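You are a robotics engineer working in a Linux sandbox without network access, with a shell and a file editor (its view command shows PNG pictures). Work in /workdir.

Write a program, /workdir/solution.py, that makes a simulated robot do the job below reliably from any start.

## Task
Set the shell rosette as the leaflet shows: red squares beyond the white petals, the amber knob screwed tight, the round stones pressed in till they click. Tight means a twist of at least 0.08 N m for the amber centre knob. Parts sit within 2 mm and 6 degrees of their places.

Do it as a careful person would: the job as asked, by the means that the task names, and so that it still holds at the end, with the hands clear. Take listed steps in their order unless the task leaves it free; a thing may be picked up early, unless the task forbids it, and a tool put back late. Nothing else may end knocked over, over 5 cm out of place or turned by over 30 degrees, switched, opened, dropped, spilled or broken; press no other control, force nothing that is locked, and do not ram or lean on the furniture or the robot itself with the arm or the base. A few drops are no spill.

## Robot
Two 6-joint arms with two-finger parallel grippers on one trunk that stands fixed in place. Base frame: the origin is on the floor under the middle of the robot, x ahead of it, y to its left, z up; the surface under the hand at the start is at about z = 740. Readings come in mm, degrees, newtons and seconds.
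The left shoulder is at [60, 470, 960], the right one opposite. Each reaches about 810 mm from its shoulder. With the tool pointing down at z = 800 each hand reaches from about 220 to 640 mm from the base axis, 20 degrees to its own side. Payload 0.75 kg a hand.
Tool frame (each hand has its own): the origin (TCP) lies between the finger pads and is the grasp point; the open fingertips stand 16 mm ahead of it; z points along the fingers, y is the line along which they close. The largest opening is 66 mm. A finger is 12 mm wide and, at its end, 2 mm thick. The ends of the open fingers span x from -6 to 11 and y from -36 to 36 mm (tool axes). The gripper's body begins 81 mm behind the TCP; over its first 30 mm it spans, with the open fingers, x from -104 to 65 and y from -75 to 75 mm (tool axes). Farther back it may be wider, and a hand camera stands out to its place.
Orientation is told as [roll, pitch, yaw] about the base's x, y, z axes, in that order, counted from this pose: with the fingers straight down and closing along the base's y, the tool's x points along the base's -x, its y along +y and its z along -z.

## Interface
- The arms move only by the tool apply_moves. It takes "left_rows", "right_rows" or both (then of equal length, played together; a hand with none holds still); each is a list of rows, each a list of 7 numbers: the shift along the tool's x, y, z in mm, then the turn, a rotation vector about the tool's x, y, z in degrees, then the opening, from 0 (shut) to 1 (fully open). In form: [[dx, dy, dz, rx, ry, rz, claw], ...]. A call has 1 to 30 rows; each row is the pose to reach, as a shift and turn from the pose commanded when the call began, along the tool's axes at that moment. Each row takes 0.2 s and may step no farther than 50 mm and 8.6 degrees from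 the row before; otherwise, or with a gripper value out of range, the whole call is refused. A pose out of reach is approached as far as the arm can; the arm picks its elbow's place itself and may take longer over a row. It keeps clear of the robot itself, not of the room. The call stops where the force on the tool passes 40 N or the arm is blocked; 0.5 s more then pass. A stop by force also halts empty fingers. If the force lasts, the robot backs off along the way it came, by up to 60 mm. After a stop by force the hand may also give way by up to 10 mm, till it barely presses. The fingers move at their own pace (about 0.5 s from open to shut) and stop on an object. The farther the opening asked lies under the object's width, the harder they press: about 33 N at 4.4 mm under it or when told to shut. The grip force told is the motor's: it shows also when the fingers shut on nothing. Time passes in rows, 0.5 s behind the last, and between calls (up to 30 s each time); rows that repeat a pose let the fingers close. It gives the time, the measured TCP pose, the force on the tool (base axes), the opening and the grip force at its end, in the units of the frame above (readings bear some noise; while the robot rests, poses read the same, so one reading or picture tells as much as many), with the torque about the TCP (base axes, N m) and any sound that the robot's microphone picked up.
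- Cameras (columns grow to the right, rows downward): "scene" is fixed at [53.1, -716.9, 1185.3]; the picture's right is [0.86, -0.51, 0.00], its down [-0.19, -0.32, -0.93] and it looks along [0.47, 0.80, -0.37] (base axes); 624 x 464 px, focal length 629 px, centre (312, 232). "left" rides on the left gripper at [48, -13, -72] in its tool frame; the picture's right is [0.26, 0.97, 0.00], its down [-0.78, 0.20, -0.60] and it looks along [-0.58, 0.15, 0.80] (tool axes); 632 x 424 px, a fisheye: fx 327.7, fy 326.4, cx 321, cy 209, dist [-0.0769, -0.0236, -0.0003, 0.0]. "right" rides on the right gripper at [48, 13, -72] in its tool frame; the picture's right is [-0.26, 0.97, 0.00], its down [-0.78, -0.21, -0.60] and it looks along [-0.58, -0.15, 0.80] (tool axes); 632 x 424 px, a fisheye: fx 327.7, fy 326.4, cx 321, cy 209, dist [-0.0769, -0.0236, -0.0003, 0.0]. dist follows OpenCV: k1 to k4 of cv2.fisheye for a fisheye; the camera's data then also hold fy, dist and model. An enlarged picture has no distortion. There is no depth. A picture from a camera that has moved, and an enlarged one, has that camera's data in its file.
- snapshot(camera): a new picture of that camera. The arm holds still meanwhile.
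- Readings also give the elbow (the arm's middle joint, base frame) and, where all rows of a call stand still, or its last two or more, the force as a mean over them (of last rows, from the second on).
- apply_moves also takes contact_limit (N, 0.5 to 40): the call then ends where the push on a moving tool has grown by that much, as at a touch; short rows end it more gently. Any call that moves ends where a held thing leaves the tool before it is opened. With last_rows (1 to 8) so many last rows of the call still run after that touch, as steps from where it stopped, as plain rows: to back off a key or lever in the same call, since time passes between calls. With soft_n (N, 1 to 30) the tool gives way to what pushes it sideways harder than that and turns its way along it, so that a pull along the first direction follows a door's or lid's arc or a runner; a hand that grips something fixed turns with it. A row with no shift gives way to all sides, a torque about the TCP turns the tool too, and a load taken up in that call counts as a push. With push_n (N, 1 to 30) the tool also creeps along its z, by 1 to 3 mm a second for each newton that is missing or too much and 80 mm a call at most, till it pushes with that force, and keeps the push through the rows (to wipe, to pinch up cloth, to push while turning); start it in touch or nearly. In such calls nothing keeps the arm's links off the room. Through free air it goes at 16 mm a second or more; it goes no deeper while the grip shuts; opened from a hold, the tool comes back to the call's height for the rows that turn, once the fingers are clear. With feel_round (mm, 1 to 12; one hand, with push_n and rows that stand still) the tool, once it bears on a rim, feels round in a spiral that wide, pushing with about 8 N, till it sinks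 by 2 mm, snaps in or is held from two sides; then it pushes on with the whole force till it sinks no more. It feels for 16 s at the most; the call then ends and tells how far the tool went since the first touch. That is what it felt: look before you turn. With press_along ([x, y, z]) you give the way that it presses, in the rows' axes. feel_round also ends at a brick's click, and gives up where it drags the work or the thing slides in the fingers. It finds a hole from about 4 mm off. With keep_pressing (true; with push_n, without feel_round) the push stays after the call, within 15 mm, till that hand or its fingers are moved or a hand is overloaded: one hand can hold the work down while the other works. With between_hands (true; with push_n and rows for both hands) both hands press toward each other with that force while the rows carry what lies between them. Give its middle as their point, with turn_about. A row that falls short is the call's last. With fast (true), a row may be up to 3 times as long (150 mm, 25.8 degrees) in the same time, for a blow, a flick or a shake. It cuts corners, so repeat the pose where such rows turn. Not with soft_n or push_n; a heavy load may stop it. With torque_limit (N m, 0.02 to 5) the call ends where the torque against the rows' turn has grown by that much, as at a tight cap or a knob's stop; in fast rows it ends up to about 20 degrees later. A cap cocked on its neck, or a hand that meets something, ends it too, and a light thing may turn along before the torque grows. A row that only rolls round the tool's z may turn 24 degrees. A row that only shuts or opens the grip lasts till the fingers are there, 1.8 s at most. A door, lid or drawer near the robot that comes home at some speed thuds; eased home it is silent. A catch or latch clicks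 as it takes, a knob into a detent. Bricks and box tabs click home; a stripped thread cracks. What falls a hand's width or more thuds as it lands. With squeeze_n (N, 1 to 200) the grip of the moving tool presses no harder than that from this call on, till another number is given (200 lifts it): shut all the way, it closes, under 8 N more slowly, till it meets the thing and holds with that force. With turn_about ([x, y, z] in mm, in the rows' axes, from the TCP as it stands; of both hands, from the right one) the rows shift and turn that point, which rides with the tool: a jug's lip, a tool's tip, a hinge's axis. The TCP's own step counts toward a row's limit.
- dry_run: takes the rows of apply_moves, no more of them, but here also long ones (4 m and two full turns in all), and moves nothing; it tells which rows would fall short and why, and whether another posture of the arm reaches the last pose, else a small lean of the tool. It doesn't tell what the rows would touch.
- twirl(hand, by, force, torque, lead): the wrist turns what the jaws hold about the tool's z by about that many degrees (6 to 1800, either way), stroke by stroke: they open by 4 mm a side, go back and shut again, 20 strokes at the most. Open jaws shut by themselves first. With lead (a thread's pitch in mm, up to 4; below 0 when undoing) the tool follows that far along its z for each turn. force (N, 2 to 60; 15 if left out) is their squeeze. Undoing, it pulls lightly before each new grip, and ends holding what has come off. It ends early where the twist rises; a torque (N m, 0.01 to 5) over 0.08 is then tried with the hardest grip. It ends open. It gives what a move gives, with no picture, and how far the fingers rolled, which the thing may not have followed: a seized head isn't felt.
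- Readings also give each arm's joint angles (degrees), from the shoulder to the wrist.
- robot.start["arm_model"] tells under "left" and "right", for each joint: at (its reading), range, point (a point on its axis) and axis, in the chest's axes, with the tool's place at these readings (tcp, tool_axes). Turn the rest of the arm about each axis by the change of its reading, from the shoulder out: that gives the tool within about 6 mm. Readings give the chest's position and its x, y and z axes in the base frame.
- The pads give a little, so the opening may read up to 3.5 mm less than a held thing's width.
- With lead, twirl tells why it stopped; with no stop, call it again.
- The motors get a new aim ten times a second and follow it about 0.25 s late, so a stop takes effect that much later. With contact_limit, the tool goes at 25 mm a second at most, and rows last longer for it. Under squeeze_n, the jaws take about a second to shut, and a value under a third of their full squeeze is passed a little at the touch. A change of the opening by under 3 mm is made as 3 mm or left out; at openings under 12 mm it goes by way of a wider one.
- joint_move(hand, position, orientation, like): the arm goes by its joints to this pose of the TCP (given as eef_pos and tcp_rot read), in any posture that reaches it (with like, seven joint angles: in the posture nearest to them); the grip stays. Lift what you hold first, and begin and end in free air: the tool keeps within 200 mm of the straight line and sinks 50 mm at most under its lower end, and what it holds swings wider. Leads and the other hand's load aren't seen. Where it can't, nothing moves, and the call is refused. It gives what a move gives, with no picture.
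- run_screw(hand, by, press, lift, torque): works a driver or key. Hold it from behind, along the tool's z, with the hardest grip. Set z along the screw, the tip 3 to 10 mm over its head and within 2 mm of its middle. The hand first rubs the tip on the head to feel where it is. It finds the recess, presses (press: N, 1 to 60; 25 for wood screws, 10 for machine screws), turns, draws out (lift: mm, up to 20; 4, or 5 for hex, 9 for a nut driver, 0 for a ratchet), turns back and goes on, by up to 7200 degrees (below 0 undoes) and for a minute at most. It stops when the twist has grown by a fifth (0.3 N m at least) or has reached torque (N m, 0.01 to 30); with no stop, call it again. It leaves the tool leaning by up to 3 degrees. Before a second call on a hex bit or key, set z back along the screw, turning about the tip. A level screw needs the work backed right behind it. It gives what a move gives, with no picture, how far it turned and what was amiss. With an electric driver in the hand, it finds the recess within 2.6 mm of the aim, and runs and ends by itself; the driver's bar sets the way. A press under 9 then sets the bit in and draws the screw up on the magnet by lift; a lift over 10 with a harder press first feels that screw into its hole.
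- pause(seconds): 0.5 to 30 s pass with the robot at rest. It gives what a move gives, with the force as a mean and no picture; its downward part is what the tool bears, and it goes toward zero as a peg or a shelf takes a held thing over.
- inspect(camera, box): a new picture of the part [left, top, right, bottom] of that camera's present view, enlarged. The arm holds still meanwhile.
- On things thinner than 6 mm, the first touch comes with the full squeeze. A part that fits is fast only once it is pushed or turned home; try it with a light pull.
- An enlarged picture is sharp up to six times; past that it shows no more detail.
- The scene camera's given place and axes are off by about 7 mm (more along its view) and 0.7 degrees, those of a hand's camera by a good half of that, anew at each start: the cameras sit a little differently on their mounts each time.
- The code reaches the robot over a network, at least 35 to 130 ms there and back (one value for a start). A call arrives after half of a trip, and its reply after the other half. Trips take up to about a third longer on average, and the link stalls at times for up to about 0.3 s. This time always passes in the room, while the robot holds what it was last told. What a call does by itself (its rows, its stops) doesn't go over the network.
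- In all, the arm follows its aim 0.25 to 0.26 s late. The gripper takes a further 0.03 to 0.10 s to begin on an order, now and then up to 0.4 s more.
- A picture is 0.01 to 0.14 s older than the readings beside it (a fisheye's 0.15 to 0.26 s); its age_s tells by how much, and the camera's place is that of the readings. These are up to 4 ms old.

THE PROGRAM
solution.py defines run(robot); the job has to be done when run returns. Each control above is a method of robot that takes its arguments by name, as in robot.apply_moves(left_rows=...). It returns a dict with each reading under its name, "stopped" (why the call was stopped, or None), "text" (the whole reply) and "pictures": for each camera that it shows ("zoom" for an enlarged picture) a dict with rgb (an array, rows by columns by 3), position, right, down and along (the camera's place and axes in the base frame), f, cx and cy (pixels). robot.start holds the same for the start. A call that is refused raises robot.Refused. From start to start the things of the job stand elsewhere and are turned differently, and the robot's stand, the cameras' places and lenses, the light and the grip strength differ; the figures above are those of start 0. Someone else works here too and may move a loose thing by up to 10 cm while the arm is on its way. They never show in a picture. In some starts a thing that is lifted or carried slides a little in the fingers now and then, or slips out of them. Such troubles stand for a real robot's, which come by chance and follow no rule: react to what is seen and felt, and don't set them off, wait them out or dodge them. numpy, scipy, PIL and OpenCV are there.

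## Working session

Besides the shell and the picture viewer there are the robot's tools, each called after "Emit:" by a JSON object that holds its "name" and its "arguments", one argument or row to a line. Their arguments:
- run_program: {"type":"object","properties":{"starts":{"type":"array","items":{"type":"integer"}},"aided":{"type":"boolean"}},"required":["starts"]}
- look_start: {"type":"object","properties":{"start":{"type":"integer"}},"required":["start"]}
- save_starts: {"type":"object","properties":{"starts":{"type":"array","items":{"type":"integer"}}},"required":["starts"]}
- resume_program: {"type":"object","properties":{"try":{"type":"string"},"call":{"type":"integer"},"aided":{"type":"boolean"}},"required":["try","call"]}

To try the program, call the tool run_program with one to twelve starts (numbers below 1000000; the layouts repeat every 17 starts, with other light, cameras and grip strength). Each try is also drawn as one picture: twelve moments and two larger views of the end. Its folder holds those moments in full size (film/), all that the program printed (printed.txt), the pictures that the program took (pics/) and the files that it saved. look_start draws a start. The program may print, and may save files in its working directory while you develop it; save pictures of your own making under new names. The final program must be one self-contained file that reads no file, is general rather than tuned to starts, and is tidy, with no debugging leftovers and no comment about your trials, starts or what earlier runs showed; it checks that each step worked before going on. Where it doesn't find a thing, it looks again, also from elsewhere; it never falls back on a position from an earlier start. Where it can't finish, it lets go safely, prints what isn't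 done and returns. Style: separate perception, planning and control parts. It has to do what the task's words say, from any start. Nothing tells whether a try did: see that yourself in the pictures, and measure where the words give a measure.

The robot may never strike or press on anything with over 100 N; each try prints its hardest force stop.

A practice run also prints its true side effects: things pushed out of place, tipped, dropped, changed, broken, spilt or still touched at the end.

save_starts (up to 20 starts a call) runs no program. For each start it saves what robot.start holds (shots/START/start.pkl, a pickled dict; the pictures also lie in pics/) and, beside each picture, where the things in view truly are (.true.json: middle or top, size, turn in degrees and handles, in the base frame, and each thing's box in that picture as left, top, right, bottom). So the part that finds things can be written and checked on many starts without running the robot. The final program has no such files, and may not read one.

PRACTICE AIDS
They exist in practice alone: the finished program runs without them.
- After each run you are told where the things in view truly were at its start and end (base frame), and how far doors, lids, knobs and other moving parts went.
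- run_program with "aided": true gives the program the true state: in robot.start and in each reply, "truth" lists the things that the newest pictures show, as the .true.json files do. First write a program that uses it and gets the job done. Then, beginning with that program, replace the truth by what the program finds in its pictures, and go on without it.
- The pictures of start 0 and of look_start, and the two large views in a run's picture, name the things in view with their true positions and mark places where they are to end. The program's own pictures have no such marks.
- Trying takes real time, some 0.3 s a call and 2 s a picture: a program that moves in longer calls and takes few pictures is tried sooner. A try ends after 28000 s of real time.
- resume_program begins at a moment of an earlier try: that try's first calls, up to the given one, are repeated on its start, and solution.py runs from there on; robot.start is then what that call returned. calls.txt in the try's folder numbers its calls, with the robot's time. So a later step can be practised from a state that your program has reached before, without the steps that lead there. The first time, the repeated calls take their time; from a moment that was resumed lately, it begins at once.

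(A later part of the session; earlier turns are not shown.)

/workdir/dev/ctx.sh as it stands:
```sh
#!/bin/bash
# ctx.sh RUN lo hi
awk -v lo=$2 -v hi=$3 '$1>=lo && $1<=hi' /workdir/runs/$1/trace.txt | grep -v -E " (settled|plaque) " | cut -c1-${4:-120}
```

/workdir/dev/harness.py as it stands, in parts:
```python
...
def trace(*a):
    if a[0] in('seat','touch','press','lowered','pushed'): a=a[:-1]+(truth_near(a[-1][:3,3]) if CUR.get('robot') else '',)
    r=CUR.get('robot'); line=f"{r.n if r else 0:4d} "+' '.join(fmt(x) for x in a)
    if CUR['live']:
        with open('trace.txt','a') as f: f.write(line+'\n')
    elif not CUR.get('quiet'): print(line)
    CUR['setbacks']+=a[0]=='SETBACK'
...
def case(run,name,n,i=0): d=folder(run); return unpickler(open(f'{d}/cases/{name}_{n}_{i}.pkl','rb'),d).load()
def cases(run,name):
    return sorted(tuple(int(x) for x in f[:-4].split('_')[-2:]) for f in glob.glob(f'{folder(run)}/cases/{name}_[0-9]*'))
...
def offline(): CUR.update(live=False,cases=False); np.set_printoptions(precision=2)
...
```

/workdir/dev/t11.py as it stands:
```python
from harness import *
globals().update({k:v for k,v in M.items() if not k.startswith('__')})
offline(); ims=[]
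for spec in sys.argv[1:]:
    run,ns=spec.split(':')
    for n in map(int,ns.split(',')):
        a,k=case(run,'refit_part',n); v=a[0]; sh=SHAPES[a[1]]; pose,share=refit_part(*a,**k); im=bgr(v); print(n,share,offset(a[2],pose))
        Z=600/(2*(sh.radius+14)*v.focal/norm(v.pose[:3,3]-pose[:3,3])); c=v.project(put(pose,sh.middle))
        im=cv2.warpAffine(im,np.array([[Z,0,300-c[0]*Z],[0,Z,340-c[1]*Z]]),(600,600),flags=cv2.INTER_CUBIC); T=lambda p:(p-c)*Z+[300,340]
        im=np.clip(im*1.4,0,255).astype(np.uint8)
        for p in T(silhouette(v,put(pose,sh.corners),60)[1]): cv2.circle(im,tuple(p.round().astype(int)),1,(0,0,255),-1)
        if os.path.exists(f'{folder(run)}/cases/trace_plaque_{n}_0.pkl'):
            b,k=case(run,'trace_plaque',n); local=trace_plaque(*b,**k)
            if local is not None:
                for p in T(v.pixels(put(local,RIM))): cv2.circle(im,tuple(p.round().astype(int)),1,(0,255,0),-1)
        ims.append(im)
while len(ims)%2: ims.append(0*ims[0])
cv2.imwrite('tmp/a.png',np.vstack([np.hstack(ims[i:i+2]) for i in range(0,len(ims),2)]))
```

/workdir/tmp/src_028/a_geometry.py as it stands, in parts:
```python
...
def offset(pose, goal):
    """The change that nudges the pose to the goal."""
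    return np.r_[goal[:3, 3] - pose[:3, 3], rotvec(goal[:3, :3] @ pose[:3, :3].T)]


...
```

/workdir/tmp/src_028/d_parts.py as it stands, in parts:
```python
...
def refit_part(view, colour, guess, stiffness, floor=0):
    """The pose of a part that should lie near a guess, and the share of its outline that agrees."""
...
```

```bash
cd /workdir; dev/ctx.sh 028_start10 788 880; dev/ctx.sh 028_start10 965 1000;  python3 dev/t11.py 028_start10:805,829,852,874
```

```text
 791 touch [1.3 1.0 0.4] 6.70 TRUE z 777 tilt 0
 792 press 5 [1.3 1.0 0.2] 13.00 TRUE z 777 tilt 0
 793 ==== blue [304.2 -131.5 756.9] 1 1
 795 measure blue 1 0.87 0.25 [304.7 -131.2 750.2] [-0.0 0.0 1.0] 0.01
 795 plan right True tilt 20.01 20.00
 797 pick refit [-0.3 -0.5 0.4 -0.0 0.0 0.4] 0.86
 801 shut 16.90 17.90 [0.5 1.0 1.3]
 805 in hand [4.0 0.4 -3.6 0.0 8.4 -0.0] 0.50
 805 SETBACK the blue square can't be set as it is held
 809 in hand [-2.4 -0.1 3.9 0.0 -1.0 0.0] 0.74
 812 down [-0.7 -0.8 1.6]
 817 ==== blue [305.4 -130.1 758.7] 2 1
 820 measure blue 1 0.90 0.35 [307.0 -129.5 750.0] [0.0 0.0 1.0] 0.01
 820 plan right True tilt 20.00 20.00
 822 pick refit [-0.5 0.3 0.4 -0.0 0.0 -0.3] 0.85
 825 shut 16.90 17.90 [0.1 0.2 0.2]
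 829 in hand [1.4 0.6 -0.4 0.0 3.6 0.0] 0.70
 829 SETBACK the blue square can't be set as it is held
 833 in hand [-2.2 -0.3 2.0 0.0 -5.2 -0.0] 0.93
 835 down [-0.3 -0.6 0.5]
 840 ==== blue [305.9 -130.2 758.1] 3 1
 842 measure blue 1 0.93 0.19 [306.8 -130.4 750.1] [0.0 -0.0 1.0] 0.02
 842 plan right True tilt 19.99 20.00
 844 pick refit [-0.1 0.2 0.4 -0.0 0.0 0.0] 0.88
 848 shut 16.90 17.90 [1.2 1.5 1.5]
 852 in hand [0.9 -0.1 -2.9 -0.0 2.8 0.0] 0.35
 852 SETBACK the blue square sits badly in the fingers
 856 in hand [-1.7 0.1 0.7 -0.0 -1.4 0.1] 0.94
 858 down [0.5 -0.9 0.4]
 863 ==== blue [306.5 -130.0 758.0] 4 1
 865 measure blue 1 0.89 0.23 [307.8 -128.5 750.2] [-0.0 0.0 1.0] 0.00
 865 plan right True tilt 20.00 20.00
 867 pick refit [-0.4 0.2 0.3 -0.0 0.0 0.2] 0.86
 870 shut 16.90 17.90 [-0.4 -0.0 -0.2]
 874 in hand [3.6 0.3 -3.2 0.0 7.8 0.0] 0.54
 874 SETBACK the blue square can't be set as it is held
 878 in hand [-3.6 -0.0 3.0 -0.0 -9.2 0.0] 0.84
 880 down [-0.6 -1.5 0.7]
 965 shut 16.90 17.90 [0.7 0.4 1.1]
 969 in hand [2.7 0.2 -2.8 0.0 7.2 -0.0] 0.59
 969 SETBACK the blue square can't be set as it is held
 973 in hand [-1.3 0.1 2.6 0.0 -2.6 0.0] 0.45
 976 down [0.1 -0.2 3.3]
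 981 ==== blue [305.5 -130.1 760.1] 10 1
 983 measure blue 1 0.86 0.22 [307.1 -129.0 750.2] [0.0 -0.0 1.0] 0.01
 983 plan right True tilt 19.99 20.00
 985 pick refit [-0.1 0.2 0.2 -0.0 0.0 -0.0] 0.88
 988 shut 16.90 17.90 [1.2 0.9 0.5]
 992 in hand [0.2 0.2 -0.7 0.0 1.6 0.0] 0.47
 997 lowered [0.3 -0.6 1.5] 7.80 TRUE z 778 tilt 2
1000 ==== press left 2.50
805 0.4981312536092052 [ 2.59  0.2   4.67  1.89 -8.16  0.07]
829 0.7006395089556827 [ 1.31 -0.27  0.85  0.84 -3.53  0.02]
852 0.3481324443084459 [-0.16  0.11  3.07  0.63 -2.75 -0.02]
874 0.5427916090205643 [ 2.25  0.23  4.25  1.75 -7.6   0.05]
```

View /workdir/tmp/a.png

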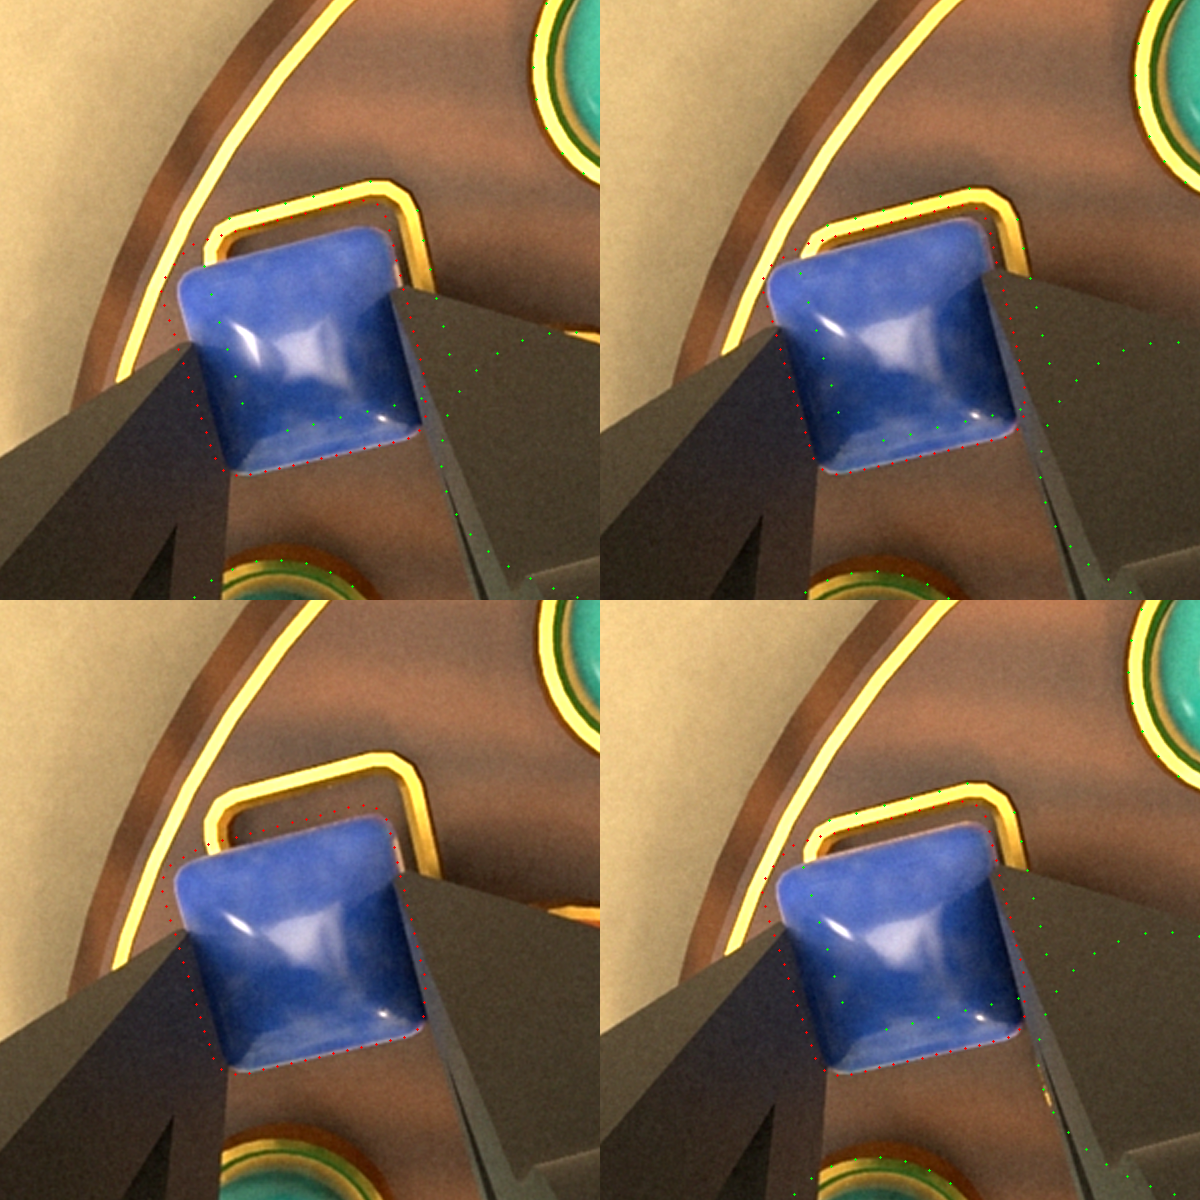

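```bash
cd /workdir; cat > dev/s4.py <<'E'
import glob,sys,re,numpy as np
rows=[]
for d in sorted(sum([glob.glob(f'/workdir/runs/{r}*') for r in sys.argv[1:]],[])):
    cur=None
    for l in open(d+'/trace.txt'):
        w=l.replace('[',' ').replace(']',' ').split()
        if w[1]=='====' or w[1]=='SETBACK': cur=None
        if w[1:3]==['====','press']: cur=dict(run=d[-12:],n=w[0],arm=w[3],tilt=float(w[4]),p=[],teal=False,snap=False); rows.append(cur)
        elif cur and w[1]=='seat': cur['teal']=w[2]=='teal'
        elif cur and w[1]=='touch': cur['p'].append('|'+','.join(w[2:5]))
        elif cur and w[1]=='press': cur['p'].append(','.join(w[3:6]))
        elif cur and w[1]=='!!' and w[2]=='snap': cur['snap']=True
rows=[r for r in rows if r['teal'] and r['p']]
for t in sorted({r['tilt'] for r in rows}):
    print(t,[(sum(p[0]!='|' for p in r['p']) if r['snap'] else 'X') for r in rows if r['tilt']==t])
for r in rows:
    if len(r['p'])>3: print(r['run'],r['n'],r['arm'],r['tilt'],r['snap'],' '.join(r['p']))
E
python3 dev/s4.py 028 027 | cut -c1-260; cat > dev/t21.py <<'E'
"""all refit cases of a run: shares and offsets, saved for comparison"""
import sys; sys.path[:0]=['/workdir/src','/workdir/dev']
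from harness import *
from d_parts import *
offline(); out={}
for d in sorted(glob.glob(f'/workdir/runs/{sys.argv[1]}*')):
    run=os.path.basename(d); kinds={}
    for l in open(d+'/trace.txt'):
        w=l.split()
        if w[1] in('in','pick','seat','knob'): kinds[int(w[0])]=w[1]
    for n,i in cases(run,'refit_part'):
        if i: continue
        a,k=case(run,'refit_part',n,i); p,s=refit_part(*a,**k); out[run,n]=(kinds.get(n),a[1],s,offset(a[2],p))
pickle.dump(out,open(sys.argv[2],'wb'))
E
time python3 dev/t21.py 028 tmp/refit0.pkl
```

```text
0.0 [1, 1, 1, 1, 1, 1, 1, 1, 1, 1, 1, 1, 1, 1, 1, 1, 1, 1, 1, 1, 2, 1, 1, 1]
2.5 [1, 3, 1, 1, 1, 1, 1, 1, 1, 1, 1]
5.0 [1, 1, 1, 1, 6, 1, 2, 1, 'X', 'X', 2, 1, 2, 1]
7.5 [1, 'X', 'X', 'X', 1, 1]
10.0 [1, 'X', 'X', 1, 1, 1]
12.5 [1, 1, 1, 1]
15.0 [7, 1, 1, 1]
17.5 [1, 1]
s/028_start1 604 right 7.5 False |0.5,-0.1,-0.1 0.5,-0.5,-0.2 0.7,-0.5,-0.1 0.6,-0.7,-0.1 |-0.2,0.7,-0.0 -0.2,0.4,-0.1 0.1,0.4,-0.2 0.0,0.2,-0.2 |0.2,0.5,0.0 0.2,0.2,-0.0 0.3,-0.0,-0.2 0.3,-0.1,-0.2
s/028_start1 634 right 7.5 False |0.0,0.3,-0.1 0.2,0.1,-0.2 0.1,-0.3,-0.1 0.0,-0.6,-0.1 |-0.8,-0.3,0.3 -0.8,-0.7,0.1 -0.7,-1.2,-0.1 -0.7,-1.4,-0.1
s/028_start1 662 right 7.5 False |0.1,0.0,0.1 0.1,-0.4,-0.0 0.1,-0.5,-0.0 0.1,-0.9,-0.0 |0.4,0.6,-0.0 0.4,0.3,-0.2 0.4,0.1,-0.2 0.0,0.1,0.0
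s/028_start1 863 left 15.0 True |-0.2,0.1,1.4 -1.1,1.2,0.8 -2.5,2.5,0.8 -3.8,3.6,0.4 |1.4,-0.3,1.1 1.4,0.1,1.1 1.2,0.3,1.1 1.0,0.9,0.9 |0.1,-0.2,-0.0 0.3,0.1,-0.0
/028_start11 570 left 2.5 True |0.7,-1.4,2.0 0.8,-0.2,1.3 0.8,-0.3,1.1 0.3,-0.3,-0.5
/028_start15 578 right 5.0 True |0.4,0.3,2.3 0.1,0.5,1.8 0.1,0.6,1.7 0.0,0.7,1.5 |0.6,-0.0,1.5 0.2,-0.5,0.8 0.1,-0.7,0.6 0.2,-0.9,-0.2
s/028_start2 637 right 5.0 False |0.7,0.6,2.7 0.0,0.2,2.2 -0.1,0.4,2.1 -0.3,0.5,2.0 |1.4,0.8,1.8 1.5,0.9,1.7 1.5,0.7,1.6 1.5,0.6,1.6 |1.2,1.3,2.0 0.0,0.3,1.7 -0.3,0.2,1.5 -0.8,-0.2,1.6
s/028_start2 667 right 5.0 False |0.8,0.8,1.5 0.7,0.7,1.5 0.7,0.6,1.4 0.4,0.4,1.7 |0.5,0.5,1.5 0.6,0.5,1.4 0.6,0.4,1.3 0.7,0.2,1.4
s/028_start3 620 left 10.0 False |0.5,-1.1,1.7 -1.5,0.0,1.1 -2.3,0.6,0.6 -6.4,3.0,-0.5 |0.9,-0.9,2.0 0.2,-0.7,1.7 -1.7,0.5,0.8 -4.8,2.3,-0.0 |0.1,0.8,1.9 -1.5,1.8,0.9 -1.5,1.7,0.8 -3.6,3.7,0.9
s/028_start3 647 left 10.0 False |1.6,-0.8,1.7 0.5,0.1,1.4 0.1,0.3,0.9 -1.0,0.5,1.5 |1.6,-1.7,2.2 1.5,-1.6,1.9 1.4,-1.5,1.7 1.2,-1.4,1.3
real	0m22.971s
user	0m22.138s
sys	0m0.545s
```

```bash
cd /workdir; ls; wc -l src/*.py; ls dev; cat src/a_geometry.py src/b_models.py
```

```text
dev
pics
runs
shots
solution.py
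src
start0
tmp
   148 src/a_geometry.py
   147 src/b_models.py
   206 src/c_plaque.py
   337 src/d_parts.py
   412 src/e_planning.py
   237 src/f_control.py
   242 src/g_scout.py
   285 src/h_hands.py
   185 src/i_job.py
  2199 total
__pycache__
base.py
cal1.py
cal2.py
ctx.sh
ed.py
fitfinger.py
fitparts.py
fitplaque.py
full.py
harness.py
kin.py
load.py
mont.py
p1.py
pic.py
pics.py
rec.py
s1.py
s2.py
s3.py
s4.py
t1.py
t10.py
t11.py
t12.py
t13.py
t14.py
t15.py
t16.py
t17.py
t18.py
t19.py
t2.py
t20.py
t21.py
t3.py
t4.py
t5.py
t6.py
t7.py
t8.py
t9.py
tjoint.py
tloc.py
tplan.py
txt.py
vis0.py
x1.py
"""Sets the shell rosette: knob, petals, round stones and squares, in the leaflet's order.

Lengths are in mm and angles in degrees; poses are 4 x 4 matrices in the base frame.
"""
import itertools

import cv2
import numpy as np
from scipy import ndimage, optimize

# ======================================================================================
# Geometry
# ======================================================================================

EX, EY, EZ = np.eye(3)
DOWN = np.diag([-1.0, 1.0, -1.0])
CUBE = np.array(list(itertools.product((-1, 1), repeat=3)))


def rot(vector):
    """Rotation matrix of a rotation vector."""
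    return cv2.Rodrigues(np.radians(np.asarray(vector, float)))[0]


def rotvec(matrix):
    return np.degrees(cv2.Rodrigues(np.ascontiguousarray(matrix[:3, :3]))[0].ravel())


def about(axis, angle):
    """Rotation matrices about the coordinate axis 0, 1 or 2, for one angle or many."""
    angle = np.radians(angle)
    i, j = (axis + 1) % 3, (axis + 2) % 3
    matrix = np.zeros(np.shape(angle) + (3, 3))
    matrix[..., axis, axis] = 1
    matrix[..., i, i] = matrix[..., j, j] = np.cos(angle)
    matrix[..., j, i] = np.sin(angle)
    matrix[..., i, j] = -matrix[..., j, i]
    return matrix


def frame(rotation=np.eye(3), place=(0, 0, 0)):
    shape = np.broadcast_shapes(np.shape(rotation)[:-2], np.shape(place)[:-1])
    pose = np.zeros(shape + (4, 4))
    pose[..., :3, :3], pose[..., :3, 3], pose[..., 3, 3] = rotation, place, 1
    return pose


def inv(pose):
    back = np.swapaxes(pose[..., :3, :3], -1, -2)
    return frame(back, -(back @ pose[..., :3, 3:])[..., 0])


def put(pose, points):
    return np.asarray(points) @ pose[:3, :3].T + pose[:3, 3]


def shifted(pose, shift):
    return frame(pose[..., :3, :3], pose[..., :3, 3] + shift)


def nudged(pose, change):
    """The pose shifted by change[:3] and turned about its own origin by change[3:]."""
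    return frame(rot(change[3:6]) @ pose[:3, :3], pose[:3, 3] + change[:3])


def offset(pose, goal):
    """The change that nudges the pose to the goal."""
    return np.r_[goal[:3, 3] - pose[:3, 3], rotvec(goal[:3, :3] @ pose[:3, :3].T)]


def norm(vector):
    return np.linalg.norm(vector, axis=-1)


def unit(vector):
    return vector / (norm(vector)[..., None] + 1e-12)


def heading(vector):
    return np.degrees(np.arctan2(vector[..., 1], vector[..., 0]))


def angle_between(a, b):
    return np.degrees(np.arccos(np.clip((unit(a) * unit(b)).sum(-1), -1, 1)))


def wrapped(angle, period=360):
    return (angle + period / 2) % period - period / 2


def grid(*axes):
    """All combinations of the given values, one array for each axis."""
    return [values.ravel() for values in np.meshgrid(*axes, indexing="ij")]


class Kinematics:
    """Waist, shoulder, elbow, forearm roll, wrist pitch and wrist roll of one arm."""

    LOW = np.array([-170, -95, 8, -165, 12, -168.0])
    HIGH = np.array([170, 66, 165, 165, 121, 168.0])
    FLANGE = about(1, -90) @ DOWN

    def __init__(self, model, chest):
        points = np.array(model["point"]) + chest
        upper = points[3] - points[1]
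        self.shoulder = points[1]
        self.upper, self.fore = norm(upper), norm(points[5] - points[3])
        self.hand = norm(np.array(model["tcp"]) + chest - points[5])
        self.crank = np.degrees(np.arctan2(norm(upper[:2]), upper[2])) - model["at"][1]

    def links(self, joints):
        """Elbow, wrist and the forearm's axes."""
        q = np.moveaxis(np.asarray(joints), -1, 0)
        waist = about(2, q[0])
        elbow = self.shoulder + self.upper * (waist @ about(1, q[1] + self.crank))[..., 2]
        forearm = waist @ about(1, q[1] + q[2] - 90)
        return elbow, elbow + self.fore * forearm[..., 0], forearm

    def pose(self, joints):
        q = np.moveaxis(np.asarray(joints), -1, 0)
        _, wrist, forearm = self.links(joints)
        axes = forearm @ about(0, q[3]) @ about(1, q[4]) @ about(0, q[5]) @ self.FLANGE
        return frame(axes, wrist + self.hand * axes[..., 2])

    def joints(self, pose):
        wrist = pose[..., :3, 3] - self.hand * pose[..., :3, 2] - self.shoulder
        span = np.clip(norm(wrist), 60, self.upper + self.fore - 0.01)
        slope = np.arctan2(norm(wrist[..., :2]), wrist[..., 2])
        lift, drop = (np.arccos((a * a + span * span - b * b) / (2 * a * span))
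                      for a, b in ((self.upper, self.fore), (self.fore, self.upper)))
        waist, shoulder = heading(wrist), np.degrees(slope - lift) - self.crank
        pitch = np.degrees(slope + drop)
        forearm = about(2, waist) @ about(1, pitch - 90)
        m = np.swapaxes(forearm, -1, -2) @ pose[..., :3, :3] @ self.FLANGE.T
        hand = np.degrees([np.arctan2(m[..., 1, 0], -m[..., 2, 0]),
                           np.arccos(np.clip(m[..., 0, 0], -1, 1)),
                           np.arctan2(m[..., 0, 1], m[..., 0, 2])])
        return np.stack([waist, shoulder, pitch - shoulder, *hand], -1)

    def slopes(self, joints, point=np.zeros(3)):
        """How a point of the tool shifts and turns for a degree of each joint, one column each."""
        here, *moved = self.pose(joints + 0.01 * np.eye(7, 6, -1)) @ frame(place=point)
        return np.array([offset(here, pose) for pose in moved]).T / 0.01

    def slack(self, joints):
        """How far the joints are from their nearest limit; negative when out of reach."""
        room = np.minimum(joints - self.LOW, self.HIGH - joints).min(-1)
        return np.minimum(room, joints[..., 2] - self.crank - 16)
from a_geometry import *
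# ======================================================================================
# The kit: shapes of the plaque and of the parts
# ======================================================================================

TABLE_Z, MAT_Z, RIM_Z = 740.0, 750.0, 775.0
RIM_HEIGHT, STUD_HEIGHT, PLAQUE_RADIUS, KNOB_WIDTH = 5.0, 9.0, 105.0, 27.84
LEAFLET_HALF, LEAFLET_HEIGHT, LEAFLET_SLOPE = 210.0, 280.0, 70.0
ROUND_ORBIT, SQUARE_ORBIT = 76.0, 82.0
PETAL_RIM = [18.229, 43.967, 4.489, -1.246, -0.202, 0.361, -0.084, -0.075, 0.095, -0.012,
             -0.034, 0.027, -0.007, -0.015]


def supported(support, phi):
    """Points and normals of a convex outline in given directions, from its support function's series."""
    order = np.arange(len(support))
    normals = np.c_[np.cos(phi), np.sin(phi), 0 * phi]
    reach = np.cos(np.outer(phi, order)) @ support
    slide = -(np.sin(np.outer(phi, order)) * order) @ support
    return normals * reach[:, None] + np.cross(EZ, normals) * slide[:, None], normals


def outline(support, count):
    """The same at evenly spaced places."""
    phi = np.linspace(0, 2 * np.pi, 361)
    length = np.r_[0, np.cumsum(norm(np.diff(supported(support, phi)[0], axis=0)))]
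    return supported(support, np.interp(np.linspace(0, length[-1], count, endpoint=False), length, phi))


def rim_edges():
    """Points and normals on the outer top edges of the 18 settings, in the plaque's frame."""
    normals = np.repeat(about(2, 45 + 90 * np.arange(4))[..., 0], 6, 0)
    along = np.tile(np.linspace(-7.5, 7.5, 6), 4)[:, None] * np.cross(EZ, normals)
    shapes = [(30, *outline([12.96, ROUND_ORBIT], 28)), (0, *outline(PETAL_RIM, 40)),
              (0, SQUARE_ORBIT * EX + 11.49 * normals + along, normals)]
    turned = [[values @ about(2, first + 60 * k).T for values in shape]
              for first, *shape in shapes for k in range(6)]
    return [np.vstack(values) for values in zip(*turned)]


RIM, RIM_NORMALS = rim_edges()


def lofted(ring, layers, middle=0.0):
    """Corners of a body made of copies of one ring; a layer is a height, an inset and a scale."""
    points, normals = ring
    return np.vstack([(points - inset * normals - middle * EX) * scale + [middle, 0, height]
                      for height, inset, scale in layers])


def domed(bevel, wall, top, fullness, cap=1.0):
    """Layers of a bevelled wall with a dome on it."""
    dome = np.radians([8, 22, 38, 54, 70, 85])
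    return [(0, bevel, 1), (bevel, 0, 1), (wall, 0, 1),
            *zip(wall + (top - wall) * np.sin(dome), 0 * dome, cap * np.cos(dome) ** fullness)]


def square_ring(half, corner):
    normals = about(2, np.add.outer(90 * np.arange(4), [0, 30, 60, 90]).ravel())[..., 0]
    centres = np.repeat(about(2, 45 + 90 * np.arange(4))[..., 0], 4, 0) * (half - corner) * 2 ** 0.5
    return centres + corner * normals, normals


def petal_ring():
    phi = np.r_[np.arange(0, 91, 11.25), np.arange(96.5, 123, 6.5), 132, 146, 162]
    return supported(np.r_[PETAL_RIM[0] - 2.55, 0, PETAL_RIM[2:]], np.radians(np.r_[phi, 180, -phi[:0:-1]]))


class Shape:
    """A kind of part: a convex body standing on the origin, its symmetry and the ways it can rest."""

    def __init__(self, name, corners, folds, waist, flanks):
        self.name, self.corners, self.folds, self.waist = name, corners, folds, waist
        self.height = corners[:, 2].max()
        self.middle = np.array([0, 0, 0.45 * self.height])
        self.radius = norm(corners - self.middle).max()
        turn, slope = grid(np.arange(0, 360, 15), [-30, 0, 30, 60])
        self.normals = np.vstack([(about(2, turn) @ about(1, -slope))[..., 0], EZ, -EZ])
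        self.levels = (self.normals @ corners.T).max(1)
        self.twins = frame(about(2, np.arange(folds) * 360 / folds))
        self.rests = np.array([self.resting(axes) for axes in
                               [np.eye(3), about(1, 180), *about(1, 90) @ about(2, -np.array(flanks))]])

    def resting(self, axes):
        """The pose with these axes that touches the level of the origin, with its middle above it."""
        return frame(axes, np.r_[-(axes @ self.middle)[:2], -(self.corners @ axes[2]).min()])

    def distance(self, points):
        """About how far points in the part's frame lie outside it."""
        return (points @ self.normals.T - self.levels).max(-1)

    def lean(self, pose):
        """By how much a pose leans against the nearest way of resting."""
        ups = self.rests[:, 2, :3] @ self.twins[:, :3, :3]
        return angle_between(ups, pose[2, :3]).min()

    def upheld(self, pose):
        """The pose of a round part turned about its own axis till its y is level; others unchanged."""
        return pose @ frame(about(2, heading(pose[2, :3]))) if self.folds > 4 else pose

    def apart(self, pose, other):
        """How far the part's surface lies apart in two poses."""
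        return self.distance(put(inv(pose) @ other, self.corners)).max()


STONE = domed(1.2, 10.7, 15, 0.7)
PETAL = Shape("petal", lofted(petal_ring(), STONE, -1), 1, 6.5, [-93, 93, -108.5, 108.5])
ROUND = Shape("round stone", lofted(outline([10.47], 32), STONE), 24, 6.5, [0])
SQUARE = Shape("square", lofted(square_ring(8.95, 2), STONE), 4, 6.5, [0])
KNOB = Shape("knob", lofted(outline([KNOB_WIDTH / 2], 32), domed(1.8, 19.3, 29.2, 1, 0.915)), 24, 11, [0])
SHAPES = {"amber": KNOB, "white": PETAL, "pink": PETAL, "teal": ROUND, "red": SQUARE, "blue": SQUARE}


def seats(colour):
    """Poses in the plaque's frame that the parts of one colour are to end in."""
    shape = SHAPES[colour]
    orbit = {PETAL: PETAL_RIM[1], ROUND: ROUND_ORBIT, SQUARE: SQUARE_ORBIT, KNOB: 0}[shape]
    turns = {"amber": [0], "white": [0, 120, 240], "pink": [60, 180, 300], "teal": range(30, 360, 60),
             "red": [0, 120, 240], "blue": [60, 180, 300]}[colour]
    return frame(about(2, np.array(turns))) @ frame(about(2, 45 * (shape is SQUARE)), [orbit, 0, -RIM_HEIGHT])


def section(z, x_low, x_high, y_low, y_high):
    return np.array([[x, y, z] for x in (x_low, x_high) for y in (y_low, y_high)], float)


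FULL_GAP, TIP = 66.0, np.array([3.5, 0, 16])
# One finger in the tool's frame, with y counted outward from half the opening.
FINGER_END = np.vstack([section(16, -1.46, 8.46, -0.16, 1.82), section(-20, -15.3, 17.4, 3.86, 3.86),
                        section(-20, -12, 14.9, 19.3, 19.3)])
FINGER_PIECES = [np.vstack([section(16.3, -1.9, 8.9, -0.5, 2.3), section(-28, -19, 20, 4.4, 24)]),
                 np.vstack([section(-28, -19, 20, 4.4, 24), section(-48, -25, 25, 5, 38)]),
                 np.vstack([section(-48, -25, 25, 5, 38), section(-72, -25, 25, 5, 38)])]
FINGER_POINTS = np.array([[np.interp(z, [-48, 16], x), np.interp(z, [-48, 16], y), z]
                          for z in (16, 11, 4, -6, -22, -48)
                          for x in ([-25, -1.5], [0, 3.5], [25, 8.5]) for y in ([6, -0.2], [35, 1.9])])
HAND_POINTS = np.vstack([np.transpose(grid([-30, 35], [-75, -38, 0, 38, 75], [-81])),
                         np.transpose(grid([38, 66], [-28, 0, 28], [-60, -90])),
                         np.transpose(grid([-104, -70], [-25, 0, 25], [-81])),
                         np.transpose(grid([-115, 45], [-35, 35], [-125])),
                         np.transpose(grid([-40, 40], [-40, 40], [-210]))])


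def hand_points(gap):
    """Points all over the hand, in the tool's frame; those of the fingers come first."""
    finger = FINGER_POINTS + EY * gap / 2
    return np.vstack([finger, finger * [1, -1, 1], HAND_POINTS])
```

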